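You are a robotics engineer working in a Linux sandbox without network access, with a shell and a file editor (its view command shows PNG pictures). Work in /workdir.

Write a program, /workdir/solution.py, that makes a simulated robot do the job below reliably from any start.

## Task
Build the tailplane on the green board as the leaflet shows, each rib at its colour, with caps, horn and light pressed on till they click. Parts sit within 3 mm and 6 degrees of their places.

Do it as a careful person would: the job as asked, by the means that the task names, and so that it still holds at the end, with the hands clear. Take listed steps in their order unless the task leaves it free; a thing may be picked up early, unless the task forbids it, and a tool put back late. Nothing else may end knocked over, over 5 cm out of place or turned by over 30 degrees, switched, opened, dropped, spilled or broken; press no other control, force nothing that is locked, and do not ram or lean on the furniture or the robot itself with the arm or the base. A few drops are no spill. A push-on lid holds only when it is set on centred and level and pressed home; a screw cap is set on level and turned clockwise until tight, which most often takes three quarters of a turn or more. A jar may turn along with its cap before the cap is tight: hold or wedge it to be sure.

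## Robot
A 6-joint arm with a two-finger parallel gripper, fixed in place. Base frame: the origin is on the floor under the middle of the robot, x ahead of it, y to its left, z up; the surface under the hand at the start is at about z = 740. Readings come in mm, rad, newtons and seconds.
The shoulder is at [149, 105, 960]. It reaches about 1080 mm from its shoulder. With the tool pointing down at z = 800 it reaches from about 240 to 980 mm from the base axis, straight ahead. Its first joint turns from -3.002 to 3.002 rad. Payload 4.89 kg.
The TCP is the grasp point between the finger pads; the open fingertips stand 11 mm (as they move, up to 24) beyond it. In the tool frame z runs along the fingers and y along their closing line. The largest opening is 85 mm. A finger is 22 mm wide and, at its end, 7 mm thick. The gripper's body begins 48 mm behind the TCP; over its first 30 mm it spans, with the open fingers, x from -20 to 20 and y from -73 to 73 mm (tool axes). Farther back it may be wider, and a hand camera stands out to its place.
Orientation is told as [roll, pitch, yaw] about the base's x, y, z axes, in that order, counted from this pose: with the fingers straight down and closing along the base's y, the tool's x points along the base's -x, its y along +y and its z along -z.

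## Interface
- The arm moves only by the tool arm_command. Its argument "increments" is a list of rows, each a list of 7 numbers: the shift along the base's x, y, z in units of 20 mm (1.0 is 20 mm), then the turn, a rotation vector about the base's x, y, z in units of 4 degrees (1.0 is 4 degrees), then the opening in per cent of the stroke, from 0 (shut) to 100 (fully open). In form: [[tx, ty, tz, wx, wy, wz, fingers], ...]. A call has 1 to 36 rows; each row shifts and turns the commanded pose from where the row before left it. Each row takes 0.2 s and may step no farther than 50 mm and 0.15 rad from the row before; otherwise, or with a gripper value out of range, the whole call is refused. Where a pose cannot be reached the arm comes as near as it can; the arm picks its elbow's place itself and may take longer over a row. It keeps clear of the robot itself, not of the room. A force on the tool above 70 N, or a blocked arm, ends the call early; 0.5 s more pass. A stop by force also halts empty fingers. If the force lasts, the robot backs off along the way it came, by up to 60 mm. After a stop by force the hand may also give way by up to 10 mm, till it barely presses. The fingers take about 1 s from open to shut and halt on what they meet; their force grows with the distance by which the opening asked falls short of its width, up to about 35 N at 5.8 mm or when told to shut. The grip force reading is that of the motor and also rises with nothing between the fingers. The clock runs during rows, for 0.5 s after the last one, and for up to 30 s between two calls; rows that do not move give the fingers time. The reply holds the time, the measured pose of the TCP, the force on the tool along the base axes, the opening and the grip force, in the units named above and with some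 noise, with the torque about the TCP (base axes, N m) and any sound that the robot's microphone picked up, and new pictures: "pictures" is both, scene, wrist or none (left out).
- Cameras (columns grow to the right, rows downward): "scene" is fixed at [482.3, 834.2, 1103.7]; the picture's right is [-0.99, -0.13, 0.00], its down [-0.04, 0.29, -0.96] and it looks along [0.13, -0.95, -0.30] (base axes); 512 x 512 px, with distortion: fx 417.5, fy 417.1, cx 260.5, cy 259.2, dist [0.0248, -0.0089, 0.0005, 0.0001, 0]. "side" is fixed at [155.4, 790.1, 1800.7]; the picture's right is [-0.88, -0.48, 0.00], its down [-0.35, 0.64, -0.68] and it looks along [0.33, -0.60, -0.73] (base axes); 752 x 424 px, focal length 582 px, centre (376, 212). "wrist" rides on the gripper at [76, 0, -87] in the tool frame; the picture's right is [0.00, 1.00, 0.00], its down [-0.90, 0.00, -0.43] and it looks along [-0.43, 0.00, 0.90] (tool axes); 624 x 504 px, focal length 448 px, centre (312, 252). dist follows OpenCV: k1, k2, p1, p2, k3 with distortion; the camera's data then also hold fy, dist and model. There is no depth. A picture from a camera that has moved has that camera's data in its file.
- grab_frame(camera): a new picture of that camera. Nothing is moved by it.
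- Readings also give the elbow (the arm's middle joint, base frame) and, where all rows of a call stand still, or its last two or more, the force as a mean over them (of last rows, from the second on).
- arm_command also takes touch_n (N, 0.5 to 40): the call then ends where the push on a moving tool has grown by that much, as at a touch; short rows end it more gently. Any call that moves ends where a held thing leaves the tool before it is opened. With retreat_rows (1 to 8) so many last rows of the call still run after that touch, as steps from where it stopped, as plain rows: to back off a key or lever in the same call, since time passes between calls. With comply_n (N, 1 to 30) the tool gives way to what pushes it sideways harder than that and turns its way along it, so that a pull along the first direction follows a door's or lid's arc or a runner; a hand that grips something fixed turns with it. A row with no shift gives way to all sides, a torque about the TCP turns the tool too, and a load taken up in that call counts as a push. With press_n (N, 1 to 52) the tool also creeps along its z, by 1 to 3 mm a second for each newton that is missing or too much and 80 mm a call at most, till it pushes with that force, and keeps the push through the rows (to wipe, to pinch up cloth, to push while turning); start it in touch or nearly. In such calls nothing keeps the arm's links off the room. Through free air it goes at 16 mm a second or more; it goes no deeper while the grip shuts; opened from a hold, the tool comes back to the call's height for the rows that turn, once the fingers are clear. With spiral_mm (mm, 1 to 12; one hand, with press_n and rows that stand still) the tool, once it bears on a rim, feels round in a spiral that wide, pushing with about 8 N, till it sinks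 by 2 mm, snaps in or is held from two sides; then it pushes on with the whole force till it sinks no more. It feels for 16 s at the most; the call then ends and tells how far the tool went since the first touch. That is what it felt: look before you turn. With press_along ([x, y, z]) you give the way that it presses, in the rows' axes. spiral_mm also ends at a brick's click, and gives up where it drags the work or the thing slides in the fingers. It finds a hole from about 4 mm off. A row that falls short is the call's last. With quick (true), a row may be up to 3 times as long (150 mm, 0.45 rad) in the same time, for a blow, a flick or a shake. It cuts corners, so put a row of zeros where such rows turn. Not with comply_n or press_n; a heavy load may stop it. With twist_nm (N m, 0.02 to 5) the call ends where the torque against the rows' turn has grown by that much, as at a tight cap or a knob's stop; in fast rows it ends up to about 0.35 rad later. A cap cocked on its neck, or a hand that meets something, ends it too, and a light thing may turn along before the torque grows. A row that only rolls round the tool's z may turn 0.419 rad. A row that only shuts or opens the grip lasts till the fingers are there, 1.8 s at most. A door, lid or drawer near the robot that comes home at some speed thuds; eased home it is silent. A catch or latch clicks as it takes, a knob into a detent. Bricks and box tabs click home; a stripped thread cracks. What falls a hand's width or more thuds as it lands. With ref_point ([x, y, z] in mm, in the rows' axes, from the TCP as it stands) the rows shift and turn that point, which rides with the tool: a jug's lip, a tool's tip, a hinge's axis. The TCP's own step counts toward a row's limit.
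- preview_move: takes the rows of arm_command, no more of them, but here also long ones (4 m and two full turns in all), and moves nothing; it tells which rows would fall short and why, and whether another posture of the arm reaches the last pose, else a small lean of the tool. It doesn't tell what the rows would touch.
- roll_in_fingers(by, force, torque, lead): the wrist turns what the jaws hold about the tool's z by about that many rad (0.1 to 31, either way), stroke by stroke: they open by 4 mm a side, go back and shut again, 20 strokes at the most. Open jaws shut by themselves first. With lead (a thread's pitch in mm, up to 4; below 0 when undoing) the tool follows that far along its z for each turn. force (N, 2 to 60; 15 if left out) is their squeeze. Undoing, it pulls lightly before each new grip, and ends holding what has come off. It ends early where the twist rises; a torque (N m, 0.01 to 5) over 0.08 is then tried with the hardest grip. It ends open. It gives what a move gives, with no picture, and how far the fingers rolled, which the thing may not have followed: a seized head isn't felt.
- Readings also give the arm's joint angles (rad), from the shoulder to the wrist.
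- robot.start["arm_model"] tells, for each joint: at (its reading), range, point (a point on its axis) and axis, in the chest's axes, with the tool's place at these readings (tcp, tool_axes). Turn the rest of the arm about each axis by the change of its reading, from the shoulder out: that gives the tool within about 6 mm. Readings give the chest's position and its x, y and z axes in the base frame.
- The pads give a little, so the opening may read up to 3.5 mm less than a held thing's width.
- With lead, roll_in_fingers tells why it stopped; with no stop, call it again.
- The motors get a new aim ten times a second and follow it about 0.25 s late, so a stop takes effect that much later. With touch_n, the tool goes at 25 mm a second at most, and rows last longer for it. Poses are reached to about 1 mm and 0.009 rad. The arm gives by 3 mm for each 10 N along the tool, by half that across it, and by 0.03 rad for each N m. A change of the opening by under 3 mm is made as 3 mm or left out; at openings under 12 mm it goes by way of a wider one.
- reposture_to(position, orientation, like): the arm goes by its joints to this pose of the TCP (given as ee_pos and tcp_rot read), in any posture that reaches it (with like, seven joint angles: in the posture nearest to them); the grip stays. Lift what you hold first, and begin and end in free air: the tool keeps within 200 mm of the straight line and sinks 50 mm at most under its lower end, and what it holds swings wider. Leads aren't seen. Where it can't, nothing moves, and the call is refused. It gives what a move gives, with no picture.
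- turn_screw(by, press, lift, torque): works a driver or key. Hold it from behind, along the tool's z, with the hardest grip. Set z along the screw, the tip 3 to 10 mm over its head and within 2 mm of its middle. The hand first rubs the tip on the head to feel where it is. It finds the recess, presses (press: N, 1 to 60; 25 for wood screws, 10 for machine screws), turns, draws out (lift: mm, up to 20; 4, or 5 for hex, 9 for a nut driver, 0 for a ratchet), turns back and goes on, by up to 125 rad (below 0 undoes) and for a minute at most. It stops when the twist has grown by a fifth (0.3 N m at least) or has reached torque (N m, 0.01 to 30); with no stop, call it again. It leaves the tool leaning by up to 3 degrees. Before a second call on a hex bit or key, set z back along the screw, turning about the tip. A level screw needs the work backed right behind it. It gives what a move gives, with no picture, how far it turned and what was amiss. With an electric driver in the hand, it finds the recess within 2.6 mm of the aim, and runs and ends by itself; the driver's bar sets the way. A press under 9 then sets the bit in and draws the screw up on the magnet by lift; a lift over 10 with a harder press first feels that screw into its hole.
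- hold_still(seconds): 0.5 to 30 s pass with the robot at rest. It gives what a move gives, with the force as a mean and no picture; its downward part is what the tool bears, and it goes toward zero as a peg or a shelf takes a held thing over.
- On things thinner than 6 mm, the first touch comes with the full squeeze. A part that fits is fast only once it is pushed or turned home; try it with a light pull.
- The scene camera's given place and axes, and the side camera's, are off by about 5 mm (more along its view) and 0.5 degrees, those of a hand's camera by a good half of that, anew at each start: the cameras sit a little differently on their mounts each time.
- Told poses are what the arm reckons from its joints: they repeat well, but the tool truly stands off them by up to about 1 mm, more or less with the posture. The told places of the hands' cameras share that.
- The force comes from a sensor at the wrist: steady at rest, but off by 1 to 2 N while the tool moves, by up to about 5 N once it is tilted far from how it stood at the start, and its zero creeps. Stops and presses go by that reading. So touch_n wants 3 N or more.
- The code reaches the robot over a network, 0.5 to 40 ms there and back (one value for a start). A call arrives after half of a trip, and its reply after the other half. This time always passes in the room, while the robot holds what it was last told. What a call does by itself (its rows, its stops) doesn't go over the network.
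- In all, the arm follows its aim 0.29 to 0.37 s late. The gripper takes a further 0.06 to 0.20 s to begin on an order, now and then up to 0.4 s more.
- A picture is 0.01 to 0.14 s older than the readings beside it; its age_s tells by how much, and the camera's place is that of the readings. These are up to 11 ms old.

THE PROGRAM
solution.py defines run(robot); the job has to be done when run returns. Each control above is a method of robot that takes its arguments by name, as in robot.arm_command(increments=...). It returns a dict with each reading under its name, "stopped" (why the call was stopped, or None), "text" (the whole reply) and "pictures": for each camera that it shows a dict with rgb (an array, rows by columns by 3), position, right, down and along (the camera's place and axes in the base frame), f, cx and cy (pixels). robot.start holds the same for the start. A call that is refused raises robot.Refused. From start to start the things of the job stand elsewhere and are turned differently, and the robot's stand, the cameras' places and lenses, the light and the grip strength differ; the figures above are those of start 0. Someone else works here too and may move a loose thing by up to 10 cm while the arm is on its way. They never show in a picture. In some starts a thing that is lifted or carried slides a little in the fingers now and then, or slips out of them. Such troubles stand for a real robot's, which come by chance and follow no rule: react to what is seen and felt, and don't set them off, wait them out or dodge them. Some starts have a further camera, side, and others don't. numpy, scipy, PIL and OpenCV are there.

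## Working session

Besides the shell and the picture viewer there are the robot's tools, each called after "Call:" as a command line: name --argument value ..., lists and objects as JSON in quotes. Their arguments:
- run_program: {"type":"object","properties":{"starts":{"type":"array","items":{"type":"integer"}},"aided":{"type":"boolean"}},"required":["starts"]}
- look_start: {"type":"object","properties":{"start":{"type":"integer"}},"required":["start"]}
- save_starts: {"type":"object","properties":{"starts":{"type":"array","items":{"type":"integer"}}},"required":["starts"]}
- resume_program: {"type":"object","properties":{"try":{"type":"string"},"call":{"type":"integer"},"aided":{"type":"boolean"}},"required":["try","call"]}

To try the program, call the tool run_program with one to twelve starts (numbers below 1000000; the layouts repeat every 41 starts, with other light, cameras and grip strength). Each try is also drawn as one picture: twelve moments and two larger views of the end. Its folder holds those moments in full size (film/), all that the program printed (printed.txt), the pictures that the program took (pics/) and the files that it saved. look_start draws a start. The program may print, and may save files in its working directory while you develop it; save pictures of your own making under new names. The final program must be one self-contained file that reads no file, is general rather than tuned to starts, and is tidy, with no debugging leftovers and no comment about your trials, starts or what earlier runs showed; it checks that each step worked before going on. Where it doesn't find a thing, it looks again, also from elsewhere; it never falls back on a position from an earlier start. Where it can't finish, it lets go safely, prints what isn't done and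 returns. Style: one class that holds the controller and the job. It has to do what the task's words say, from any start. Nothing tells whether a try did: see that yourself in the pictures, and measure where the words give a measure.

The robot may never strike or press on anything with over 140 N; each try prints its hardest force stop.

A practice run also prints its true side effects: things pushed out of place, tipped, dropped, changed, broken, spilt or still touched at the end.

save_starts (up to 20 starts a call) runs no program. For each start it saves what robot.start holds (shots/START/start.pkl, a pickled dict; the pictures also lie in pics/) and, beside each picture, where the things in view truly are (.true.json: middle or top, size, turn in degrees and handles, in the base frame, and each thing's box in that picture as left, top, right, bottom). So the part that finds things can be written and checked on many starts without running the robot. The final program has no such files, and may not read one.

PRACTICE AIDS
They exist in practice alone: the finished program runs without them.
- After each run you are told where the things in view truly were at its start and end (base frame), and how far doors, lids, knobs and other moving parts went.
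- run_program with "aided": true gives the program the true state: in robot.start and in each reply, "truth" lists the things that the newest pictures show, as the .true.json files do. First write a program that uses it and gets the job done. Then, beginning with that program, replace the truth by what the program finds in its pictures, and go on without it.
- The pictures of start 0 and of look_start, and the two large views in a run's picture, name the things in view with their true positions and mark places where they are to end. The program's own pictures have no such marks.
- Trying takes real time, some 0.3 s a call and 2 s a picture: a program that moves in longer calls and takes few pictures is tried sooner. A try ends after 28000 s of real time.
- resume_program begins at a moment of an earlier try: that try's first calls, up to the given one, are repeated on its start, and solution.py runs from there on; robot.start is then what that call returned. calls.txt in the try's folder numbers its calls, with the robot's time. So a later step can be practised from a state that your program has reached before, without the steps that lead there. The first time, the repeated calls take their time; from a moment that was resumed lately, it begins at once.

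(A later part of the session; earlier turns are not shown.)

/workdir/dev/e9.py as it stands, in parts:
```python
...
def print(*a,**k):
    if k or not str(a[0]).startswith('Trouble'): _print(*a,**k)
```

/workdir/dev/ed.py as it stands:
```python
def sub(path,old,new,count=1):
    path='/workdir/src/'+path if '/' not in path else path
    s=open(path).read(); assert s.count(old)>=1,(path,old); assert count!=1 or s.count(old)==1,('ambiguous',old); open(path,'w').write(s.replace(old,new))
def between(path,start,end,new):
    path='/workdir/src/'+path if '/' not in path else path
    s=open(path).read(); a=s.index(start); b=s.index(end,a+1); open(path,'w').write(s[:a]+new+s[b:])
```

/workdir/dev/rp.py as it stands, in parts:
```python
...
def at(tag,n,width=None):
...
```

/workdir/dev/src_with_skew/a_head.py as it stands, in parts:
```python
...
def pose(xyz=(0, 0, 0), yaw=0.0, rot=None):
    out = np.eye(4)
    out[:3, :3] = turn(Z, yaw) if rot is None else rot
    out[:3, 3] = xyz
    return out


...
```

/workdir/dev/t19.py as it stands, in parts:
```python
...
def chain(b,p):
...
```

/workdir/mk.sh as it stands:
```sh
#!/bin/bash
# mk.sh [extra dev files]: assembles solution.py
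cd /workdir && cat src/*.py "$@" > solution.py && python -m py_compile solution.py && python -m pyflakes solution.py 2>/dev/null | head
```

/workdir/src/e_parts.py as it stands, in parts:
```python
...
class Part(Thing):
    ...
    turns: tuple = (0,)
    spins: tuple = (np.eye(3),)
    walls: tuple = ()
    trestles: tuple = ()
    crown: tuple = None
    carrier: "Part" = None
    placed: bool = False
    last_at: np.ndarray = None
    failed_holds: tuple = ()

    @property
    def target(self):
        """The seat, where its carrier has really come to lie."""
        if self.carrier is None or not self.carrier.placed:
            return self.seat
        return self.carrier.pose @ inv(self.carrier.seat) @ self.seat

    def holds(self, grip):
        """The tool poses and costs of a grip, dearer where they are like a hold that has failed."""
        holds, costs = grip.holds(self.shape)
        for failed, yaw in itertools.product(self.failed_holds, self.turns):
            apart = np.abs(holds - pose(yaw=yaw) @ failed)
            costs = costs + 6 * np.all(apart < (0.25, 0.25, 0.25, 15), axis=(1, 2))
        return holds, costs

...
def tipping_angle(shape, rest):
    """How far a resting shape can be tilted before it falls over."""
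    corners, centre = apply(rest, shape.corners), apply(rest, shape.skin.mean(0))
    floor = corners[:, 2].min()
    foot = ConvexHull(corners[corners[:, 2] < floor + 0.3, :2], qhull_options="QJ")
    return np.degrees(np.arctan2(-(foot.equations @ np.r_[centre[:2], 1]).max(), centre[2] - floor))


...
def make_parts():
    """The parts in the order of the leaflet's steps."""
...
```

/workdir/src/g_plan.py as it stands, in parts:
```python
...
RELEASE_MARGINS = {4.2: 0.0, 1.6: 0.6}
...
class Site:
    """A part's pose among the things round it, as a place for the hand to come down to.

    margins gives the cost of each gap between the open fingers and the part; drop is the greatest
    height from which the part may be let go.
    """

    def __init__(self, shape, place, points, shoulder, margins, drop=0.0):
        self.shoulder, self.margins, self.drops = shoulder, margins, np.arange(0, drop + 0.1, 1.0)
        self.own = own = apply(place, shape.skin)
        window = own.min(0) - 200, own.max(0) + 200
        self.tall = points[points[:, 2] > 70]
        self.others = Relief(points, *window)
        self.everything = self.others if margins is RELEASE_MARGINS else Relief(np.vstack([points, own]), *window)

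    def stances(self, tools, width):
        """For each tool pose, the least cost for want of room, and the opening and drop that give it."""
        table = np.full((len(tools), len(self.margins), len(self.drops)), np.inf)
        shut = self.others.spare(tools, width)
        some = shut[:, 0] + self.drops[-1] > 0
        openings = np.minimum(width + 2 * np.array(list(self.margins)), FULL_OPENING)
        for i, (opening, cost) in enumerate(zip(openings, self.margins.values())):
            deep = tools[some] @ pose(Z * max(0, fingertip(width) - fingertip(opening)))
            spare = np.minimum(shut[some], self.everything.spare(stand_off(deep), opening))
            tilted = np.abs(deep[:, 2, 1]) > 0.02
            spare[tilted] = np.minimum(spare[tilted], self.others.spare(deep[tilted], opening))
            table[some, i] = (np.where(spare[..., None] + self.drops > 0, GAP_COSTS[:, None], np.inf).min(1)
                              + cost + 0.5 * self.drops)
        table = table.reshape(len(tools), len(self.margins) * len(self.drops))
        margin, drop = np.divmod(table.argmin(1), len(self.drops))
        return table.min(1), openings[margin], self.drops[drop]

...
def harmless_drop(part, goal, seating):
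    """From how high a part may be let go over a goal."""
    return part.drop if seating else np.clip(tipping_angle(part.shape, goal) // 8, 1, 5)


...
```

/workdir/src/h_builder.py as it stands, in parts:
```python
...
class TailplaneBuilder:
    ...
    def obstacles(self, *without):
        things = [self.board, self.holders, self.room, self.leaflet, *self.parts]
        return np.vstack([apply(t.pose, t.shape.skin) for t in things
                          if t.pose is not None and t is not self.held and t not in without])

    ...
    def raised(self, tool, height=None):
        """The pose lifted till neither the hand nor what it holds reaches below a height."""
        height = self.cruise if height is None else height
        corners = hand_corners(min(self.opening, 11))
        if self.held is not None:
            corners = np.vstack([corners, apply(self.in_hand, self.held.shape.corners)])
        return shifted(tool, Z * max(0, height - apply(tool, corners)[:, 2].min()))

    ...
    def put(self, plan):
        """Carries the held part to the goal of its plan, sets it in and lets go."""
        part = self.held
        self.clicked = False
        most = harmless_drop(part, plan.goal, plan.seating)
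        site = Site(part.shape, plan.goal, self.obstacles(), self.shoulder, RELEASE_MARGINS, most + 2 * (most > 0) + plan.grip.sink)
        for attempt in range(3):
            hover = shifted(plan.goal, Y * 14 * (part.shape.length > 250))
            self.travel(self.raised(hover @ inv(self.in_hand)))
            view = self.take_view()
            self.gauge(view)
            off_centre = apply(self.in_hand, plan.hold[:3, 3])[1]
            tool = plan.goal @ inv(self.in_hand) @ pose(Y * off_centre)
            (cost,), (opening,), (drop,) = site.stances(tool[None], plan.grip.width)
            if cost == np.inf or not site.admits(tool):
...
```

```bash
cd /workdir; cat dev/t18.py dev/rp.py dev/t19.py dev/res.py; cat dev/od.sh
```

```text
from rp import *
import sys
def grabs(tag,a,b):
    run=glob.glob(f'/workdir/runs/{tag}*')[0]
    return [c for c in (int(l.split()[0]) for l in open(run+'/calls.txt') if 'grab_frame' in l) if a<c<=b]
def crop(v,p,r=110,z=1.8):
    c=np.clip(v.project(np.array([p],float))[0].astype(int),r,np.array(v.size[::-1])-r)
    im=np.clip(255*(v.rgb[...,::-1]/255.)**0.77,0,255).astype(np.uint8)[c[1]-r:c[1]+r,c[0]-r:c[0]+r]
    return cv2.resize(im,None,fx=z,fy=z,interpolation=cv2.INTER_CUBIC)[::-1,::-1]
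if __name__=='__main__':
    ims=[]
    for tag,a,e,p in (('016_start2',191,200,(-265,-120,10)),('016_start0',212,221,(-100,-70,20))):
        b=at(tag,a+1); ims+=[crop(shot(b,c),p) for c in grabs(tag,a,e)]
    sheet(ims,1600)
"""replay helper: a builder at call n of a run"""
from lib import *
import json,re,os
class Fake:
    def __init__(s,start): s.start=start
    def grab_frame(s,camera): return {'pictures':{'wrist':s.pic}}
def picture(run,n):
    calls=[int(l.split()[0]) for l in open(run+'/calls.txt') if 'grab_frame' in l]
    n=sorted(int(os.path.basename(f).split('_')[0]) for f in glob.glob(run+'/pics/*_wrist.png'))[calls.index(n)-len(calls)]
    j=json.load(open(f'{run}/pics/{n:03d}_wrist.json')); j=j.get('camera',j) if isinstance(j.get('camera'),dict) else j
    j['rgb']=cv2.imread(f'{run}/pics/{n:03d}_wrist.png')[...,::-1].copy(); return j
def at(tag,n,width=None):
    run=sorted(glob.glob(f'/workdir/runs/{tag}*'),key=len)[0]; s=int(run.split('start')[-1])
    f=f'{run}/start.pkl' if os.path.exists(f'{run}/start.pkl') else f'/workdir/shots/{s}/start.pkl'
    b=TailplaneBuilder(Fake(pickle.load(open(f,'rb')))); b.run=run
    st=pickle.load(open(max((int(f.split('state')[-1][:-4]),f) for f in glob.glob(run+'/state*.pkl') if int(f.split('state')[-1][:-4])<=n)[1],'rb'))
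    b.jig,b.gains,b.mount,b.mount_error,b.leaflet.pose=st['jig'],st['gains'],st['mount'],st['err'],st['leaflet']; b.room.pose=np.eye(4)
    for p,(q,ok) in zip(b.parts,st['parts']): p.pose,p.placed=q,ok
    b.P={p.name:p for p in b.parts}
    return b
def shot(b,n,width=None):
    b.robot.pic=picture(b.run,n)
    if width is None: width=[w for k,w in pickle.load(open(b.run+'/widths.pkl','rb')).items() if k<=n and w is not None][-1]
    b.reply={'width':width}; v=b.take_view(); b.tool=b.aim=inv(b.jig)@v.told@inv(b.mount); return v
from rp import *
import sys,re
def desc(b,p,pl):
    if pl.goal is None: return '[%.0f PINCH w%.0f/%.0f tip%s lean %.0f side %.0f]'%(pl.cost,pl.grip.width,pl.opening,apply(pl.hold,Z*fingertip(pl.grip.width)).round().astype(int).tolist(),lean(p.pose@pl.hold),np.degrees(np.arcsin((p.pose@pl.hold)[2,1])))
    tip=apply(pl.hold,Z*fingertip(pl.grip.width))
    return '[%.0f ax%d w%.0f/%.0f tip%s lean %.0f>%.0f%s -> %s]'%(pl.cost,pl.grip.axis,pl.grip.width,pl.opening,tip.round().astype(int).tolist(),lean(p.pose@pl.hold),lean(pl.goal@pl.hold),' skew' if not np.allclose(pl.hold,pl.hold) else '','SEAT' if pl.seating else 'up%s at%s'%(pl.goal[2,:3].round().astype(int).tolist(),apply(pl.goal,p.shape.middle)[:2].round().astype(int).tolist()))
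def chain(b,p):
    out=[]; t0=time.time(); keep=p.pose
    for k in range(6):
        try: pl=b.next_carry(p)
        except Trouble as e: out.append('NO WAY'); break
        out.append(desc(b,p,pl))
        if pl.seating or pl.wall or pl.goal is None: break
        p.pose=pl.goal
    p.pose=keep
    return '\n        '.join(out)+' %.0fs'%(time.time()-t0)
if __name__=='__main__':
    b=at('016_start4',60)
    b=at('016_start4',38); start=[p.pose for p in b.parts]
    for p in b.parts:
        if re.search(sys.argv[1],p.name):
            for r in p.rests[1:]:
                q=pose(yaw=30)@r; p.pose=shifted(q,(np.array([230,-195,0]) if p.step>2 else np.array([0,90,12]))-apply(q,p.shape.middle)*(1,1,0))
                if p.step==2: p.pose=shifted(r,np.array([0,90,12])-apply(r,p.shape.middle)*(1,1,0))
                elif p.step<7: p.pose=shifted(q,np.array([0,-190,0])-apply(q,p.shape.middle)*(1,1,0))
                print(p.name,'up',r[2,:3].round(1),'\n       ',chain(b,p),flush=True)
        p.pose=p.seat; p.placed=True
"""res.py tag call ...: writes dev/st.py, which lets a resumed program start from the builder's state"""
import sys,glob,pickle,base64,numpy as np
sts=[]
for tag,n in zip(sys.argv[1::2],map(int,sys.argv[2::2])):
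    run=glob.glob(f'/workdir/runs/{tag}*')[0]; start=pickle.load(open(run+'/start.pkl','rb'))
    f=max((int(f.split('state')[-1][:-4]),f) for f in glob.glob(run+'/state*.pkl') if int(f.split('state')[-1][:-4])<=n)[1]; print(f)
    st=pickle.load(open(f,'rb')); st['arm']={k:start[k] for k in('arm_model','chest position')}; st['n']=n
    st['t']=[float(l.split()[1]) for l in open(run+'/calls.txt') if l.split()[0]==str(n)][0]; sts.append(st)
open('/workdir/dev/st.py','w').write('''
import base64 as _b64
_STS=_pickle.loads(_b64.b64decode(%r))
_init0=TailplaneBuilder.__init__
def _init1(b,robot):
    _ST=min(_STS,key=lambda s:abs(s['t']-robot.start['time'])); _n[0]=_ST['n']
    robot.start=dict(robot.start,**_ST['arm']); robot.start['pictures']=robot.grab_frame(camera='wrist')['pictures']; _pickle.dump(robot.start,open('start.pkl','wb'))
    _init0(b,robot); b.jig,b.gains,b.mount,b.mount_error,b.leaflet.pose=(_ST[k] for k in('jig','gains','mount','err','leaflet')); b.room.pose=np.eye(4)
    for p,(q,ok) in zip(b.parts,_ST['parts']): p.pose,p.placed=q,ok
    b.read(robot.start); b.aim=b.tool; b.opening=85.0; b.P={p.name:p for p in b.parts}
TailplaneBuilder.__init__=_init1
TailplaneBuilder.prepare=lambda b:None
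''' % base64.b64encode(pickle.dumps(sts)))
#!/bin/bash
# od.sh tag: the odd lines of each try
for d in /workdir/runs/$1*; do echo "## $(basename $d)"; grep -E "^   !!|shove|stand_up|aside|gauge sup 0.[0-2]|of reach|Error|end #|misfit .* (inf|[5-9]\.[0-9]|[1-9][0-9]\.[0-9]) \[" $d/log.txt | grep -v -E " (put|follow|confirm|next_carry): the .* (slipped|is not|sits|has not|does not)|next_carry:" | sed 's/  */ /g' | cut -c1-110; done
```

```bash
cd /workdir; grep -n "horn" runs/031_start42/log.txt | head -8 | cut -c1-200; ls runs/031_start42/ runs/031_start42/film | head -40; sed -n 570,580p runs/031_start42/calls.txt | cut -c1-400; grep -n "horn" runs/029_start24/log.txt | head -30 | cut -c1-200
```

```text
21:   #29 locate horn              0.71 [ 431. -184.   -5.] up [0.0, 0.98, -0.21] yaw 79 6s
291:== horn (after #515, t=1172)
298:== horn (after #529, t=1206)
305:== horn (after #543, t=1236)
307:   !! #545 confirm: the horn is not where it was 
309:   !! #545 take: the horn is not where it was 
310:   find_again horn [ 226. -214.    8.]
311:   #554 locate horn              0.79 [ 269. -213.   -5.] up [-0.0, 0.98, -0.21] yaw 89 6s
runs/031_start42/:
calls.txt
film
film.png
fits
gauges.pkl
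log.txt
pics
printed.txt
solution.py
start.pkl
state029.pkl
state038.pkl
state047.pkl
state057.pkl
state066.pkl
state081.pkl
state087.pkl
state1014.pkl
state1029.pkl
state1032.pkl
state104.pkl
state1049.pkl
state1063.pkl
state1066.pkl
state1083.pkl
state1096.pkl
state1113.pkl
state1130.pkl
state1133.pkl
state1150.pkl
state1166.pkl
state1169.pkl
state1186.pkl
state1200.pkl
state1203.pkl
state1220.pkl
state1234.pkl
state1243.pkl
state1245.pkl
570 1313.4 s arm_command
571 1320.0 s arm_command
572 1320.0 s grab_frame
573 1321.7 s arm_command
574 1322.8 s arm_command
575 1324.5 s arm_command
576 1325.7 s arm_command
577 1327.6 s arm_command
578 1334.3 s arm_command
579 1334.4 s grab_frame
580 1335.6 s arm_command
21:   #29 locate horn              0.74 [ 371. -164.   -5.] up [-0.0, 0.98, -0.21] yaw 143 6s
229:== horn (after #374, t=768)
236:== horn (after #388, t=801)
262:== horn (after #419, t=843)
265:   !! #421 confirm: the horn is not where it was 
267:   !! #421 take: the horn is not where it was 
269:   find_again horn [ 226. -214.    8.]
270:   #430 locate horn              0.74 [ 235. -205.   -5.] up [0.0, 0.98, -0.21] yaw 111 5s
271:   #439 locate horn              0.72 [ 234. -205.   -5.] up [0.0, 0.98, -0.21] yaw 111 0s
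272:== horn (after #439, t=898)
298:== horn (after #470, t=943)
300:   !! #472 confirm: the horn is not where it was 
302:   !! #472 take: the horn is not where it was 
303:   find_again horn [ 226. -214.    8.]
304:   #481 locate horn              0.78 [ 233. -185.   -5.] up [-0.0, 0.98, -0.21] yaw 152 4s
305:   #490 locate horn              0.79 [ 233. -185.   -5.] up [-0.0, 0.98, -0.21] yaw 152 0s
306:== horn (after #490, t=998)
313:== horn (after #504, t=1029)
```

```bash
cd /workdir; cat src/d_arm.py
```

```text
# ---------------------------------------------------------------- arm and hand

DOWN = np.diag([-1.0, 1.0, -1.0])
FULL_OPENING = 85.0
UPPER_ARM, FOREARM, LINK_RADIUS = 425.0, 392.0, 60.0
LONGEST_REACH, SHORTEST_REACH, BODY_BULGE = 806.0, 190.0, 115.0
SWING_LIMIT, LAST_JOINT_LIMIT = -105.0, 171.0


def out_to(shoulder, spots):
    """The level vectors from the arm's axis to some spots."""
    return (spots - shoulder[:3, 3]) * (1, 1, 0)


class Posture:
    """Where the links lie for one tool pose or a stack of them.

    shoulder is a pose on the arm's upright axis that faces the way the robot does.  The robot's
    body stands behind it and limits the swing to the right, the more the steeper the upper arm is.
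    """

    def __init__(self, tool, shoulder):
        self.origin, self.along = shoulder[:3, 3], tool[..., :3, 2]
        self.wrist = tool[..., :3, 3] - 242.2 * self.along - self.origin
        x, y = np.moveaxis(self.wrist @ shoulder[:3, :2], -1, 0)
        swing = np.arctan2(y, x) - np.arcsin(np.minimum(134 / np.hypot(x, y), 1))
        self.outward = np.stack([np.cos(swing), np.sin(swing)], -1) @ shoulder[:3, :2].T
        self.side = np.cross(Z, self.outward)
        self.backward = unit(np.cross(self.side, self.along))
        self.forearm = self.wrist + 100 * self.backward - 134 * self.side
        self.roll = np.degrees(np.arctan2(
            np.sum(np.cross(self.backward, tool[..., :3, 0]) * self.along, -1),
            np.sum(self.backward * tool[..., :3, 0], -1)))
        ahead, above = np.sum(self.forearm * self.outward, -1), self.forearm[..., 2]
        stretch = np.hypot(ahead, above)
        bend = np.arccos(np.minimum((stretch ** 2 + UPPER_ARM ** 2 - FOREARM ** 2) / (2 * UPPER_ARM * stretch), 1))
        self.rise = np.arctan2(above, ahead) + bend
        self.reachable = ((stretch < LONGEST_REACH) & (np.abs(self.roll) < LAST_JOINT_LIMIT)
                          & (ahead > SHORTEST_REACH + BODY_BULGE * ramp(above, 80, -40))
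                          & (np.degrees(swing) > SWING_LIMIT - np.maximum(58 - np.degrees(self.rise), 0)))

    def links(self):
        """The middle lines of the forearm and of the wrist, as a chain of points."""
        elbow = UPPER_ARM * (np.cos(self.rise) * self.outward + np.sin(self.rise) * Z)
        return self.origin + np.array([elbow, self.forearm, self.forearm + 134 * self.side,
                                       self.wrist, self.wrist + 80 * self.along])


def sweep(start, goal, shoulder):
    """Poses from start to goal round the arm's axis, with the last joint turning the direct way."""
    def state(tool):
        offset = tool[:3, 3] - shoulder[:3, 3]
        along = turn(Z, -heading(offset)) @ tool[:3, 2]
        return np.r_[heading(offset), np.hypot(*offset[:2]), offset[2], along, Posture(tool, shoulder).roll]

    first = state(start)
    change = state(goal) - first
    change[0] = wrap(change[0])
    count = max(np.linalg.norm(goal[:3, 3] - start[:3, 3]) / 34, abs(change[6]) / 6 + abs(change[0]) / 6,
                np.linalg.norm(change[3:6]) / 0.1)
    path = []
    for share in np.linspace(0, 1, int(count) + 2)[1:-1]:
        now = first + share * change
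        swing = turn(Z, now[0])
        tool = pose(shoulder[:3, 3] + swing @ (now[1], 0, now[2]))
        tool[:3, 2] = along = swing @ unit(now[3:6])
        tool[:3, 0] = turn(along, now[6]) @ Posture(tool, shoulder).backward
        tool[:3, 1] = np.cross(along, tool[:3, 0])
        path.append(tool)
    return path + [goal]


def fingertip(opening):
    """How far the fingertips stand beyond the TCP."""
    return np.sqrt(57.15 ** 2 - (opening / 2 - 5.5) ** 2) - 32.9


def hand_boxes(opening):
    """Low and high corners of boxes round the half of the hand on the tool's +y side."""
    face, tip = opening / 2, fingertip(opening)
    return np.array([
        [(-11, face, tip - 37.5), (11, face + 7.1, tip)],
        [(-8, face + 7, tip - 37.5), (8, face + 13.8, tip - 5)],
        [(-19.5, face, tip - 58), (19.5, face + 28, tip - 36)],
        [(-22, 0, -100), (22, min(face + 44, 76), tip - 55)],
        [(-42, 0, -165), (42, 42, -86)],
        [(32, 0, -132), (88, 32, -81)],
        [(80, 0, -132), (100, 32, -95)],
        [(-58, 0, -119), (-32, 24, -71)]])


def hand_corners(opening):
    corners = np.array([c for box in hand_boxes(opening) for c in itertools.product(*box.T)])
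    return np.vstack([corners, corners * (1, -1, 1)])


@functools.lru_cache(maxsize=None)
def hand_points(opening):
    """Points on those faces of the hand that can meet something from above."""
    points = []
    for (low, high), spacing in zip(hand_boxes(opening), (4, 4, 6, 8, 9, 9, 9, 9)):
        grid = np.array(list(itertools.product(
            *[np.linspace(a, b, int(np.ceil((b - a) / spacing)) + 1) for a, b in zip(low, high)])))
        points.append(grid[(grid[:, 0] == low[0]) | (grid[:, 0] == high[0]) | (grid[:, 2] == high[2])])
    return np.vstack(points + [p * (1, -1, 1) for p in points]).astype(np.float32)


@functools.lru_cache(maxsize=None)
def finger_shape(opening):
    """The fingers as far as the wrist camera sees them."""
    shape = Shape()
    for low, high in hand_boxes(opening)[:4]:
        for side in (-1, 1):
            inner = side * max(low[1], opening / 2)
            shape.box((low[0], high[0]), (inner, side * high[1]), (low[2], high[2]), "black")
    return shape.done()


def hand_gap(tool, opening, points, most=10.0):
    """The least distance from the hand to the bench and to some points, up to most."""
    lowest = apply(tool, hand_corners(opening))[:, 2].min()
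    points = points[points[:, 2] > lowest - most]
    local = apply(inv(tool), points[np.abs(points - tool[:3, 3]).max(1) < 190])
    local[:, 1] = np.abs(local[:, 1])
    gap = min(most, lowest - BENCH_Z + 1.5)
    for low, high in hand_boxes(opening):
        beyond = np.maximum(low - local, local - high)
        beyond = beyond[beyond.max(1) < gap]
        if len(beyond):
            gap = min(gap, np.linalg.norm(np.maximum(beyond, 0), axis=1).min())
    return gap


def arm_gap(posture, points):
    """The least distance from the arm's links to the bench and to some points."""
    chain = posture.links()
    points = points[points[:, 2] > chain[:, 2].min() - LINK_RADIUS - 10]
    gap = chain[:, 2].min() - BENCH_Z
    for a, b in zip(chain, chain[1:]):
        share = np.clip((points - a) @ (b - a) / ((b - a) @ (b - a)), 0, 1)
        gap = np.linalg.norm(points - a - share[:, None] * (b - a), axis=1).min(initial=gap)
    return gap - LINK_RADIUS
```

```bash
cd /workdir/dev; cat > /tmp/e.py <<'E'
from ed import *
sub('g_plan.py','np.clip(tipping_angle(part.shape, goal) // 8, 1, 5)','np.clip(tipping_angle(part.shape, goal) // 6 - 2, 0, 5)')
E
PYTHONPATH=.:$PYTHONPATH python /tmp/e.py; cat lib.py | head -20; cd ..; ./mk.sh; cd dev; cat > /tmp/t.py <<'E'
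from t19 import *
for p in make_parts():
    print(p.name,[(r[2,:3].round(1).tolist(),round(tipping_angle(p.shape,r))) for r in p.rests])
for n in (515,529,563):
    b=at('031_start42',n); p=b.P['horn']; print(n,chain(b,p))
b=at('029_start24',374); p=b.P['horn']; print(chain(b,p))
E
PYTHONPATH=.:$PYTHONPATH python /tmp/t.py
```

```text
import glob,pickle,time
exec(''.join(open(f).read() for f in sorted(glob.glob('/workdir/src/*.py'))))
def overlay(view,items,zoom=2,crop=True,gain=1.3,pad=25):
    im=np.clip(255*(view.rgb[...,::-1]/255.)**(1/gain),0,255).astype(np.uint8)
    im=cv2.resize(im,None,fx=zoom,fy=zoom,interpolation=cv2.INTER_CUBIC); allp=[]
    for o in items:
        for p,d in zip(o.pixels,o.distinct):
            q=(p+0.5)*zoom-0.5; allp.append(q)
            cv2.circle(im,tuple(np.round(q*16).astype(int).tolist()),12,(255,0,255) if d else (255,128,0),-1,cv2.LINE_AA,4)
    if crop and allp:
        a=np.maximum(np.min(allp,0)-pad,0).astype(int); b=(np.max(allp,0)+pad).astype(int); im=im[a[1]:b[1],a[0]:b[0]]
    return im[::-1,::-1].copy()
def sheet(ims,width=1800,name='/tmp/m.png'):
    rows=[[]]
    for i in ims:
        if rows[-1] and sum(j.shape[1]+3 for j in rows[-1])+i.shape[1]>width: rows.append([])
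        rows[-1].append(i)
    R=[]
    for r in rows:
        h=max(i.shape[0] for i in r); R.append(np.hstack([np.pad(i,((0,h-i.shape[0]+3),(0,3),(0,0))) for i in r]))
main spar [([0.0, 0.0, 1.0], 18), ([0.0, 1.0, 0.0], 71), ([0.0, 0.0, -1.0], 17)]
hinge spar [([0.0, 0.0, 1.0], 19), ([0.0, 1.0, 0.0], 71), ([0.0, 0.0, -1.0], 16)]
red rib [([0.0, 0.0, 1.0], 11), ([-0.0, 1.0, -0.0], 79), ([-0.0, -1.0, -0.0], 79), ([-0.0, -0.0, -1.0], 9)]
yellow rib [([0.0, 0.0, 1.0], 11), ([-0.0, 1.0, 0.0], 79), ([-0.0, -1.0, 0.0], 79), ([-0.0, -0.0, -1.0], 9)]
green rib [([0.0, 0.0, 1.0], 11), ([-0.0, 1.0, 0.0], 79), ([-0.0, -1.0, 0.0], 79), ([-0.0, -0.0, -1.0], 9)]
blue rib [([0.0, 0.0, 1.0], 11), ([-0.0, 1.0, 0.0], 79), ([-0.0, -1.0, 0.0], 79), ([-0.0, -0.0, -1.0], 9)]
black rib [([0.0, 0.0, 1.0], 11), ([0.0, 1.0, 0.0], 79), ([0.0, -1.0, 0.0], 79), ([0.0, 0.0, -1.0], 9)]
white rib [([0.0, 0.0, 1.0], 11), ([0.0, 1.0, 0.0], 79), ([0.0, -1.0, 0.0], 79), ([0.0, 0.0, -1.0], 9)]
root block [([0.0, 0.0, 1.0], 32), ([0.0, 1.0, 0.0], 57), ([0.0, -1.0, 0.0], 58), ([0.0, 0.0, -1.0], 28), ([1.0, 0.0, 0.0], 7)]
tip block [([0.0, 0.0, 1.0], 53), ([-0.0, 1.0, 0.0], 24), ([0.0, -1.0, 0.0], 37), ([0.0, -0.2, -1.0], 33), ([1.0, 0.0, 0.0], 7)]
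root bracket [([0.0, 0.0, 1.0], 47), ([0.0, 1.0, 0.0], 39), ([0.0, -1.0, 0.0], 40), ([-0.2, -0.0, -1.0], 17), ([-1.0, 0.0, 0.0], 13)]
tip bracket [([0.0, 0.0, 1.0], 47), ([0.0, 1.0, 0.0], 39), ([0.0, -1.0, 0.0], 40), ([-0.2, -0.0, -1.0], 17), ([-1.0, 0.0, 0.0], 13)]
elevator [([0.0, 0.0, 1.0], 76), ([-0.0, 1.0, 0.0], 14), ([0.0, -1.0, 0.0], 14), ([0.0, 0.0, -1.0], 76)]
root cap [([0.0, 0.0, 1.0], 48), ([1.0, 0.0, -0.0], 7), ([0.0, 0.0, -1.0], 17)]
tip cap [([0.0, 0.0, 1.0], 48), ([1.0, 0.0, -0.0], 7), ([0.0, 0.0, -1.0], 17)]
front stringer [([0.0, 0.0, 1.0], 43)]
rear stringer [([0.0, 0.0, 1.0], 43)]
leading edge rod [([0.0, 0.0, 1.0], 8)]
light [([0.0, 0.0, 1.0], 45), ([1.0, 0.0, -0.0], 7), ([0.0, 0.0, -1.0], 5)]
horn [([0.0, 0.0, 1.0], 17), ([0.0, 1.0, -0.2], 30), ([0.0, 0.0, -1.0], 7), ([-1.0, 0.0, -0.2], 28)]
515 [5 ax0 w24/38 tip[0, -4, 4] lean 2>2 -> up[0, 1, 0] at[250, -190]]
        [23 ax0 w24/38 tip[0, 4, 1] lean 62>40 -> up[0, 0, 1] at[226, -214]]
        [1 ax1 w6/20 tip[0, 0, 10] lean 0>3 -> SEAT] 13s
529 [23 ax0 w24/38 tip[0, 4, 1] lean 62>40 -> up[0, 0, 1] at[226, -214]]
        [1 ax1 w6/20 tip[0, 0, 10] lean 0>3 -> SEAT] 4s
563 [26 ax0 w24/38 tip[0, 2, 4] lean 42>60 -> up[0, 0, 1] at[226, -214]]
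        [1 ax1 w6/20 tip[0, 0, 10] lean 0>3 -> SEAT] 5s
[5 ax0 w24/38 tip[0, -4, 4] lean 2>2 -> up[0, 1, 0] at[238, -202]]
        [22 ax0 w24/38 tip[0, 4, 1] lean 62>40 -> up[0, 0, 1] at[226, -214]]
        [1 ax1 w6/20 tip[0, 0, 10] lean 0>1 -> SEAT] 11s
```

```bash
cd /workdir/dev; cat > /tmp/e.py <<'E'
from ed import *
sub('g_plan.py','''    margins gives the cost of each gap between the open fingers and the part; drop is the greatest
    height from which the part may be let go.
    """

    def __init__(self, shape, place, points, shoulder, margins, drop=0.0):
        self.shoulder, self.margins, self.drops = shoulder, margins, np.arange(0, drop + 0.1, 1.0)
''','''    margins gives the cost of each gap between the open fingers and the part; drop is the greatest
    height from which the part may be let go, and excess how much more is borne if need be.
    """

    def __init__(self, shape, place, points, shoulder, margins, drop=0.0, excess=0.0):
        self.shoulder, self.margins, self.drops = shoulder, margins, np.arange(0, drop + excess + 0.1, 1.0)
        self.drop_costs = 0.5 * self.drops + 3.5 * np.maximum(self.drops - drop, 0)
''')
sub('g_plan.py','+ cost + 0.5 * self.drops)','+ cost + self.drop_costs)')
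sub('h_builder.py','''        site = Site(part.shape, plan.goal, self.obstacles(), self.shoulder, RELEASE_MARGINS, most + 2 * (most > 0) + plan.grip.sink)
''','''        excess = plan.grip.sink + 2 * (most > 0 or not plan.seating)
        site = Site(part.shape, plan.goal, self.obstacles(), self.shoulder, RELEASE_MARGINS, most, excess)
''')
E
PYTHONPATH=.:$PYTHONPATH python /tmp/e.py; grep -n "== horn" ../runs/029_start24/log.txt;  python res.py 031_start42 563 031_start42 529 029_start24 439; cd ..; ./mk.sh dev/dbg.py dev/st.py; awk '/== horn \(after #388/{f=1} f' runs/029_start24/log.txt | head -80 | cut -c1-170
```

```text
229:== horn (after #374, t=768)
236:== horn (after #388, t=801)
262:== horn (after #419, t=843)
272:== horn (after #439, t=898)
298:== horn (after #470, t=943)
306:== horn (after #490, t=998)
313:== horn (after #504, t=1029)
/workdir/runs/031_start42/state563.pkl
/workdir/runs/031_start42/state529.pkl
/workdir/runs/029_start24/state439.pkl
== horn (after #388, t=801)
   plan cost 21.3 w 24 open 38 tip [ 0.   2.  -0.8] lean 52 50  goal [ 226.  -214.    -2.6   -0.    -0.  -180. ] 3.1s
   #390 confirm sup 0.74 col 1.00 [-1.4 -0.8  0.  -0.  -0.  -0.1]
   #397 took w 24.0
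      #398 {} tcp [ 229.9 -222.6   48.4] F [-2.  -0.1 -1.3] T [ 16. -11. -10.] w 24.0  out of reach, approached as far as the arm can: row 15 (row 15: the arm would meet 
   #399 gauge sup 0.72 col 1.00 [-1.5  0.1  1.8  0.4  0.9 -0.5] +- [0.5 0.1 0.7 0.8 1.8 0.6] w 24.0 0.3s
      #400 {} tcp [ 229.9 -222.6   48.4] F [-1.5  0.2 -1.3] T [11. -5. -5.] w 24.0  out of reach, approached as far as the arm can: row 1 (row 1: the arm would meet the r
      #401 {} tcp [ 229.9 -222.6   48.4] F [-2.   0.3 -1.3] T [ 11. -11.  -7.] w 24.0  
      #402 {} tcp [ 229.9 -222.6   48.4] F [-1.6  0.  -1.3] T [13. -6. -8.] w 24.0  out of reach, approached as far as the arm can: row 1 (row 1: the arm would meet the r
      #403 {} tcp [ 229.9 -222.6   48.4] F [-1.4 -0.3 -1.3] T [16. -5. -8.] w 24.0  out of reach, approached as far as the arm can: row 1 (row 1: the arm would meet the r
      #404 {'touch_n': 9} tcp [ 230.2 -222.6   36.6] F [-1.9 -0.2 -0.7] T [ 11. -15. -11.] w 24.0  
      #405 {} tcp [ 230.2 -222.6   34.5] F [-1.6 -0.3 -0.6] T [ 13. -13.  -9.] w 24.0  
      #406 {'touch_n': 9} tcp [ 229.9 -222.4   36.7] F [-1.9 -0.5 -1.4] T [ 19.  -9. -13.] w 24.0  
      #407 {} tcp [ 230.1 -222.4   34.4] F [-1.6  0.1 -1.4] T [14. -6. -5.] w 24.0  
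      #408 {'touch_n': 9} tcp [ 230.  -222.5   36.8] F [-1.6 -0.3 -1.6] T [18. -4. -9.] w 24.0  
      #409 {} tcp [ 230.1 -222.4   34.6] F [-1.9 -0.2 -1.1] T [ 16. -11. -10.] w 24.0  
      #410 {'touch_n': 9} tcp [ 230.2 -222.5   36.7] F [-1.8 -0.1 -1.4] T [15. -8. -9.] w 24.0  
      #411 {} tcp [ 230.4 -222.4   34.3] F [-2.2 -0.1 -1. ] T [ 11. -17. -10.] w 24.0  
      #412 {'touch_n': 9} tcp [ 230.3 -222.4   36.4] F [-1.6 -0.4 -1.4] T [ 18.  -6. -11.] w 24.0  
      #413 {} tcp [ 230.2 -222.4   34.4] F [-1.8  0.  -1.6] T [15. -6. -7.] w 24.0  
      #414 {'touch_n': 9} tcp [ 230.3 -222.4   36.6] F [-2.  -0.3 -1.7] T [ 20.  -7. -11.] w 24.0  
      #415 {} tcp [ 230.1 -222.4   34.4] F [-1.6 -0.3 -1.2] T [ 17.  -7. -10.] w 24.0  
      #416 {'touch_n': 9} tcp [ 230.2 -222.3   36.5] F [-1.9 -0.2 -1.4] T [ 16.  -9. -11.] w 24.0  
      #417 {} tcp [ 230.2 -222.6   34.3] F [-1.7 -0.3 -1.3] T [ 18.  -8. -10.] w 24.0  
   lower drop 3 short 19.8 off [ -7.6   4.3  15.4 -39.9  64.2 -32.1]
      #419 {} tcp [ 230.4 -223.3   47.3] F [-1.9  0.1 -1.6] T [ 16.  -9. -10.] w 32.8  out of reach, approached as far as the arm can: row 2 (row 2: the arm would meet th
== horn (after #419, t=843)
   plan cost 0.5 w 6 open 20 tip [ 0.   0.  10.5] lean 0 1  goal [-49.8 -87.2  29.1   0.9   1.  -89.9] 0.2s
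      #420 {} tcp [ 230.3 -209.7   47.3] F [-1.6 -0.3 -1.2] T [ 18.  -4. -13.] w 20.0  out of reach, approached as far as the arm can: row 12 (row 12: the arm would meet 
   !! #421 confirm: the horn is not where it was 
      support 0.16 colour 1.00
   !! #421 take: the horn is not where it was 
      #422 {} tcp [ 230.3 -209.7   47.4] F [-1.6 -0.5 -1.2] T [ 21.  -6. -16.] w 20.0  out of reach, approached as far as the arm can: row 1 (row 1: the arm would meet th
   find_again horn [ 226. -214.    8.]
   #430 locate horn              0.74 [ 235. -205.   -5.] up [0.0, 0.98, -0.21] yaw 111 5s
   #439 locate horn              0.72 [ 234. -205.   -5.] up [0.0, 0.98, -0.21] yaw 111 0s
== horn (after #439, t=898)
   plan cost 21.3 w 24 open 38 tip [ 0.   2.  -0.8] lean 52 50  goal [ 226.  -214.    -2.6   -0.    -0.  -180. ] 2.4s
   #441 confirm sup 0.74 col 1.00 [-0.1  0.  -0.  -0.  -0.  -0.2]
   #448 took w 24.0
      #449 {} tcp [ 233.4 -220.7   36.9] F [-1.5  0.1 -1. ] T [ 10. -11.  -5.] w 24.0  out of reach, approached as far as the arm can: row 18 (row 18: the arm would meet 
   #450 gauge sup 0.77 col 1.00 [-1.4  0.6  1.3  0.2  1.2 -0.4] +- [0.5 0.1 0.7 0.8 1.5 0.6] w 24.0 0.2s
      #451 {} tcp [ 233.3 -220.7   36.8] F [-1.6 -0.1 -1. ] T [ 12. -13.  -6.] w 24.0  out of reach, approached as far as the arm can: row 1 (row 1: the arm would meet th
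      #452 {} tcp [ 233.3 -220.7   36.8] F [-1.5 -0.1 -0.7] T [ 10. -13.  -6.] w 24.0  
      #453 {} tcp [ 233.3 -220.7   36.8] F [-1.4  0.1 -0.7] T [  7. -13.  -4.] w 24.0  out of reach, approached as far as the arm can: row 1 (row 1: the arm would meet th
      #454 {} tcp [ 233.3 -220.7   36.8] F [-1.3 -0.1 -0.8] T [ 10. -11.  -5.] w 24.0  out of reach, approached as far as the arm can: row 1 (row 1: the arm would meet th
      #455 {'touch_n': 9} tcp [ 233.5 -220.5   25.2] F [-1.2  0.4 -0.4] T [  1. -13.  -2.] w 24.0  
      #456 {} tcp [ 233.3 -220.3   23.2] F [-1.7  0.3 -0.5] T [  4. -18.  -5.] w 24.0  
      #457 {'touch_n': 9} tcp [ 233.5 -220.4   25.1] F [-1.5  0.2 -0.9] T [  6. -12.  -5.] w 24.0  
      #458 {} tcp [ 233.5 -220.2   23.1] F [-1.3  0.2 -0.9] T [  6. -11.  -4.] w 24.0  
      #459 {'touch_n': 9} tcp [ 233.4 -220.3   25.1] F [-1.2  0.2 -0.9] T [ 6. -8. -4.] w 24.0  
      #460 {} tcp [ 233.4 -220.4   22.8] F [-1.5 -0.2 -0.8] T [ 11. -13.  -8.] w 24.0  
      #461 {'touch_n': 9} tcp [ 233.4 -220.5   25. ] F [-1.6 -0.4 -0.7] T [ 11. -16. -11.] w 24.0  
      #462 {} tcp [ 233.3 -220.2   22.9] F [-1.3 -0.2 -0.7] T [ 11. -11.  -8.] w 24.0  
      #463 {'touch_n': 9} tcp [ 233.3 -220.5   25.1] F [-1.2 -0.1 -0.9] T [10. -7. -7.] w 24.0  
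      #464 {} tcp [ 233.3 -220.5   23.1] F [-1.4 -0.1 -0.8] T [  9. -12.  -6.] w 24.0  
      #465 {'touch_n': 9} tcp [ 233.4 -220.5   25.1] F [-1.5  0.2 -1.4] T [  7. -10.  -6.] w 24.0  
      #466 {} tcp [ 233.1 -220.6   23. ] F [-1.3  0.5 -0.6] T [  1. -13.  -3.] w 24.0  
      #467 {'touch_n': 9} tcp [ 233.2 -220.2   25.1] F [-1.5  0.2 -1.3] T [ 9. -9. -6.] w 24.0  
      #468 {} tcp [ 233.1 -220.3   23. ] F [-1.9  0.6 -0.9] T [  1. -17.  -4.] w 24.0  
   lower drop 3 short 8.6 off [ -2.1   7.2   4.8 -32.1  45.1 -18.7]
      #470 {} tcp [ 233.4 -220.4   36.3] F [-1.5 -0.4 -1. ] T [ 13. -11.  -8.] w 32.8  out of reach, approached as far as the arm can: row 2 (row 2: the arm would meet th
== horn (after #470, t=943)
   plan cost 0.5 w 6 open 20 tip [ 0.   0.  10.5] lean 0 1  goal [-49.8 -87.2  29.1   0.9   1.  -89.9] 0.2s
   !! #472 confirm: the horn is not where it was 
      support 0.04 colour 0.03
   !! #472 take: the horn is not where it was 
   find_again horn [ 226. -214.    8.]
   #481 locate horn              0.78 [ 233. -185.   -5.] up [-0.0, 0.98, -0.21] yaw 152 4s
   #490 locate horn              0.79 [ 233. -185.   -5.] up [-0.0, 0.98, -0.21] yaw 152 0s
== horn (after #490, t=998)
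   plan cost 21.9 w 24 open 38 tip [ 0.   4.  -0.8] lean 62 40  goal [ 226.  -214.    -2.6    0.     0.    90. ] 2.5s
   #492 confirm sup 0.78 col 1.00 [-0.1  0.1  0.   0.  -0.  -0.8]
   #497 took w 24.0
   #499 gauge sup 0.54 col 1.00 [-0.9  0.  -0.1  0.1 -0.  -0.4] +- [0.3 0.1 0.3 0.4 0.3 0.6] w 24.0 0.2s
      #502 {'touch_n': 9} tcp [ 205.6 -214.3   17. ] F [0.1 1.1 2. ] T [-19.  15. -18.] w 24.0  
   lower drop 3 short -0.1 off [ 0.2 -0.4  2.8 -0.1  0.1 -0.3]
== horn (after #504, t=1029)
   plan cost 0.6 w 6 open 20 tip [ 0.   0.  10.5] lean 0 1  goal [-49.8 -87.2  29.1   1.   -0.9  90.1] 0.2s
   #506 confirm sup 0.83 col 1.00 [-1.6 -0.3 -0.   0.  -0.  -0.4]
```

Call:
resume_program --try "031_start42" --call 563

```text
start 42: the program ran to its end; ended at 1546 s after 88 calls; force stops 0; side effects: none; picture: runs/032_start42/film.png
truly, at the start (base frame, mm): main spar middle [421.0, -279.0, 758.0], turned -135.0 degrees; hinge spar middle [452.0, -311.0, 758.0], turned -135.0 degrees; red rib middle [728.0, -87.0, 761.0], turned -135.0 degrees; yellow rib middle [648.0, -164.0, 761.0], turned -135.0 degrees; green rib middle [777.0, -31.0, 761.0], turned -135.0 degrees; blue rib middle [697.0, -108.0, 761.0], turned -135.0 degrees; black rib middle [747.0, -54.0, 761.0], turned -135.0 degrees; white rib middle [667.0, -130.0, 761.0], turned -135.0 degrees; root block middle [848.0, -242.0, 757.0], turned -136.0 degrees; tip block middle [923.0, -231.0, 760.0], turned -136.0 degrees; hinge bracket middle [797.0, -292.0, 754.0], turned 136.0 degrees; hinge bracket middle [856.0, -337.0, 754.0], turned -167.0 degrees; elevator middle [315.0, -833.0, 746.0], turned 156.0 degrees; stringer middle [382.0, -598.0, 745.0], turned -48.0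 degrees; stringer middle [364.0, -652.0, 745.0], turned -41.0 degrees; leading edge rod middle [322.0, -684.0, 746.0], turned -47.0 degrees
truly, at the end (base frame, mm): main spar middle [594.0, -453.0, 766.0], turned -135.0 degrees; hinge spar middle [544.0, -404.0, 766.0], turned -135.0 degrees; red rib middle [678.0, -357.0, 775.0], turned -135.0 degrees; yellow rib middle [640.0, -391.0, 775.0], turned -135.0 degrees; green rib middle [602.0, -426.0, 775.0], turned -135.0 degrees; blue rib middle [565.0, -460.0, 775.0], turned -135.0 degrees; black rib middle [527.0, -494.0, 775.0], turned -135.0 degrees; white rib middle [489.0, -528.0, 775.0], turned -135.0 degrees; root block middle [695.0, -341.0, 775.0], turned -135.0 degrees; tip block middle [460.0, -556.0, 778.0], turned -135.0 degrees; hinge bracket middle [597.0, -312.0, 776.0], turned -135.0 degrees; hinge bracket middle [453.0, -456.0, 776.0], turned -135.0 degrees; elevator middle [506.0, -365.0, 774.0], turned -135.0 degrees; stringer middle [544.0, -404.0, 788.0], turned -135.0 degrees; stringer middle [594.0, -453.0, 787.0], turned -135.0 degrees; leading edge rod middle [630.0, -488.0, 772.0], turned 39.0 degrees
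The tailplane is built.
```

```bash
cd /workdir; cut -c1-170 runs/032_start42/log.txt | head -70
```

```text
   #570 misfit main spar        1.7 [ 0.1 -0.1  0.1 -0.   0.   0.2] 3 
   #570 misfit hinge spar       1.5 [ 0.1  0.4  0.  -1.4  0.1  0.3] 3 
   check 1s
   #576 misfit blue rib         1.8 [ 0.1  0.3  0.2  0.  -0.4  0.1] 3 
   check 3s
   #582 misfit black rib        2.7 [-0.4  0.3  0.   0.1  1.2  0.4] 3 !!
   check 4s
   #588 misfit tip bracket      1.7 [ 0.1 -0.   0.   0.  -0.2 -0.2] 3 
   check 5s
   #594 misfit black rib        2.9 [-0.6  0.2  0.1  0.1  1.1  0.5] 3 !!
   check 5s
   #600 misfit black rib        2.5 [-0.5  0.6  0.   0.1  1.3  0.4] 3 
   #600 misfit root bracket     1.5 [-0.2  0.   0.  -0.   0.2 -0. ] 3 
   check 5s
   #606 misfit main spar        2.3 [ 0.1 -0.   0.1 -0.1  0.   0.2] 3 
   #606 misfit root bracket     2.8 [-0.1  0.2  0.   0.   0.1 -0.1] 3 !!
   #606 misfit elevator         2.4 [ 0.3 -0.7 -0.5 -2.9  0.  -0.1] 3 
   check 6s
   #612 misfit elevator         1.9 [ 0.5 -0.2  0.5  0.1 -0.  -0.2] 3 
   check 7s
== horn (after #612, t=1448)
   plan cost 25.9 w 24 open 38 tip [0.  2.  3.7] lean 42 60  goal [ 226.  -214.    -2.6    0.     0.    90. ] 5.8s
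   #615 confirm sup 0.79 col 0.84 [-0.6  0.   0.  -0.   0.   0.2]
   #620 took w 24.0
   #622 gauge sup 0.65 col 1.00 [ 0.4  0.1  0.1 -0.1 -0.1  0. ] +- [0.3 0.2 0.4 0.5 0.3 0.5] w 24.0 0.3s
      #625 {'touch_n': 9} tcp [ 202.5 -213.5   12. ] F [-2.7 -2.1  1.5] T [ 19. -43.  23.] w 24.0  
   lower drop 0 short -0.6 off [-0.1  0.4 -0.4  0.1 -0.5 -0. ]
== horn (after #627, t=1495)
   plan cost 0.4 w 6 open 20 tip [ 0.   0.  10.5] lean 0 0  goal [-50.5 -87.1  28.4   0.1  -0.1  89.8] 0.2s
   #629 confirm sup 0.85 col 1.00 [ 0.4  0.9 -0.   0.  -0.  -0.2]
   #634 took w 6.0
   #636 gauge sup 0.66 col 1.00 [-0.6  0.1 -0.  -0.  -0.1  0. ] +- [0.3 0.2 0.4 0.5 0.3 0.7] w 6.0 0.2s
   offset elevator sup 0.66 col 1.00 [-0.4 -0.4 -0.1 -0.  -0.  -0. ]
      #639 {'touch_n': 9} tcp [-51.2 -86.6  64.4] F [-0.8 -0.1  4.5] T [ -5. -11.   2.] w 6.0  
   lower drop 0 short 0.9 off [-0.4  1.3  0.9  0.1  0.  -0.2]
      #640 {'press_n': 22} tcp [-50.8 -86.8  62.9] F [-0.7 -2.3 20.1] T [-8. -0.  2.] w 6.0  heard: snap
   #641 push [22] clicked True
   #649 misfit black rib        3.1 [-0.6  0.7  0.2  0.1  1.   0.4] 3 !!
   #649 misfit white rib        3.4 [-0.3 -0.1  0.2  0.   0.8  0.2] 3 !!
   #649 misfit tip bracket      1.7 [ 0.1 -0.1  0.   0.  -0.  -0.2] 3 
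   #649 misfit elevator         2.1 [-0.5 -1.4 -0.5 -1.6  0.1 -0.1] 3 
   check 6s
end #651 cpu 52
```

```bash
cd /workdir/dev; cat > /tmp/e.py <<'E'
from ed import *
sub('h_builder.py','''            if self.held is not None:
                part.failed_holds += (plan.hold,)''','''            if self.held is not None or not plan.seating:
                part.spent_holds += (plan.hold,)''')
sub('e_parts.py','    failed_holds: tuple = ()','    spent_holds: tuple = ()')
sub('e_parts.py','''dearer where they are like a hold that has failed."""''','''dearer where they are like one that did not seat the part."""''')
sub('e_parts.py','''        for failed, yaw in itertools.product(self.failed_holds, self.turns):
            apart = np.abs(holds - pose(yaw=yaw) @ failed)''','''        for spent, yaw in itertools.product(self.spent_holds, self.turns):
            apart = np.abs(holds - pose(yaw=yaw) @ spent)''')
E
PYTHONPATH=.:$PYTHONPATH python /tmp/e.py; cd ..; grep -n failed_holds src/* dev/*.py; ./mk.sh dev/dbg.py dev/st.py; dev/od.sh 031 | grep -v "horn is not" | head -70
```

```text
## 031_start19
end #452 cpu 148
## 031_start26
 !! #377 spiral sank 5.1
end #405 cpu 114
## 031_start41
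end #451 cpu 136
## 031_start42
 #81 stand_up main spar
 !! #163 take: the red rib slipped out of the fingers 
 !! #331 take: the fingers missed the root bracket [0.0, 40.8, 40.8]
 set aside
 set aside
 !! #990 lower: the horn slipped out of the fingers 
 set aside
end #1245 cpu 446
## 031_start43
 !! #185 take: the fingers missed the tip block [0.0, 64.3, 64.3]
 !! #239 lower: the tip bracket slipped out of the fingers 
end #454 cpu 132
## 031_start44
 !! #233 take: the fingers missed the tip bracket [0.0, 46.1, 46.1]
end #461 cpu 145
```

Call:
resume_program --try "031_start42" --call 529

```text
start 42: the program ran to its end; ended at 1454 s after 92 calls; force stops 0; side effects: none; picture: runs/033_start42/film.png
truly, at the start (base frame, mm): main spar middle [421.0, -279.0, 758.0], turned -135.0 degrees; hinge spar middle [452.0, -311.0, 758.0], turned -135.0 degrees; red rib middle [728.0, -87.0, 761.0], turned -135.0 degrees; yellow rib middle [648.0, -164.0, 761.0], turned -135.0 degrees; green rib middle [777.0, -31.0, 761.0], turned -135.0 degrees; blue rib middle [697.0, -108.0, 761.0], turned -135.0 degrees; black rib middle [747.0, -54.0, 761.0], turned -135.0 degrees; white rib middle [667.0, -130.0, 761.0], turned -135.0 degrees; root block middle [848.0, -242.0, 757.0], turned -136.0 degrees; tip block middle [923.0, -231.0, 760.0], turned -136.0 degrees; hinge bracket middle [797.0, -292.0, 754.0], turned 136.0 degrees; hinge bracket middle [856.0, -337.0, 754.0], turned -167.0 degrees; elevator middle [315.0, -833.0, 746.0], turned 156.0 degrees; stringer middle [382.0, -598.0, 745.0], turned -48.0 degrees; stringer middle [364.0, -652.0, 745.0], turned -41.0 degrees; leading edge rod middle [322.0, -684.0, 746.0], turned -47.0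 degrees
truly, at the end (base frame, mm): main spar middle [594.0, -453.0, 766.0], turned -135.0 degrees; hinge spar middle [544.0, -404.0, 766.0], turned -135.0 degrees; red rib middle [678.0, -357.0, 775.0], turned -135.0 degrees; yellow rib middle [640.0, -391.0, 775.0], turned -135.0 degrees; green rib middle [602.0, -426.0, 775.0], turned -135.0 degrees; blue rib middle [565.0, -460.0, 775.0], turned -135.0 degrees; black rib middle [527.0, -494.0, 775.0], turned -135.0 degrees; white rib middle [489.0, -528.0, 775.0], turned -135.0 degrees; root block middle [695.0, -341.0, 775.0], turned -135.0 degrees; tip block middle [460.0, -555.0, 778.0], turned -135.0 degrees; hinge bracket middle [598.0, -312.0, 776.0], turned -135.0 degrees; hinge bracket middle [454.0, -456.0, 776.0], turned -135.0 degrees; elevator middle [507.0, -366.0, 774.0], turned -135.0 degrees; stringer middle [544.0, -404.0, 788.0], turned -135.0 degrees; stringer middle [594.0, -453.0, 787.0], turned -135.0 degrees; leading edge rod middle [630.0, -488.0, 772.0], turned 39.0 degrees
The tailplane is built.
```

Call:
resume_program --try "029_start24" --call 439

```text
start 24: the program ran to its end; ended at 1151 s after 100 calls; force stops 0; side effects: none; picture: runs/034_start24/film.png
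truly, at the start (base frame, mm): main spar middle [279.0, -421.0, 758.0], turned -135.0 degrees; hinge spar middle [310.0, -452.0, 758.0], turned -135.0 degrees; red rib middle [587.0, -228.0, 761.0], turned -135.0 degrees; yellow rib middle [507.0, -305.0, 761.0], turned -135.0 degrees; green rib middle [636.0, -172.0, 761.0], turned -135.0 degrees; blue rib middle [555.0, -249.0, 761.0], turned -135.0 degrees; black rib middle [606.0, -195.0, 761.0], turned -135.0 degrees; white rib middle [525.0, -272.0, 761.0], turned -135.0 degrees; root block middle [735.0, -521.0, 757.0], turned -123.0 degrees; tip block middle [758.0, -317.0, 760.0], turned 25.0 degrees; hinge bracket middle [656.0, -366.0, 754.0], turned -100.0 degrees; hinge bracket middle [593.0, -427.0, 754.0], turned -138.0 degrees; elevator middle [122.0, -892.0, 746.0], turned -43.0 degrees; stringer middle [223.0, -705.0, 745.0], turned -52.0 degrees; stringer middle [230.0, -778.0, 745.0], turned -44.0 degrees; leading edge rod middle [183.0, -793.0, 750.0], turned -45.0 degrees
truly, at the end (base frame, mm): main spar middle [453.0, -594.0, 766.0], turned -135.0 degrees; hinge spar middle [403.0, -545.0, 766.0], turned -135.0 degrees; red rib middle [536.0, -498.0, 775.0], turned -135.0 degrees; yellow rib middle [499.0, -532.0, 775.0], turned -135.0 degrees; green rib middle [461.0, -567.0, 775.0], turned -135.0 degrees; blue rib middle [423.0, -601.0, 775.0], turned -135.0 degrees; black rib middle [385.0, -635.0, 775.0], turned -135.0 degrees; white rib middle [348.0, -669.0, 775.0], turned -135.0 degrees; root block middle [554.0, -482.0, 775.0], turned -135.0 degrees; tip block middle [319.0, -697.0, 778.0], turned -135.0 degrees; hinge bracket middle [455.0, -453.0, 776.0], turned -135.0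 degrees; hinge bracket middle [311.0, -598.0, 776.0], turned -134.0 degrees; elevator middle [364.0, -506.0, 774.0], turned -135.0 degrees; stringer middle [452.0, -595.0, 787.0], turned -135.0 degrees; stringer middle [403.0, -545.0, 788.0], turned 45.0 degrees; leading edge rod middle [486.0, -631.0, 772.0], turned -141.0 degrees
The tailplane is built.
```

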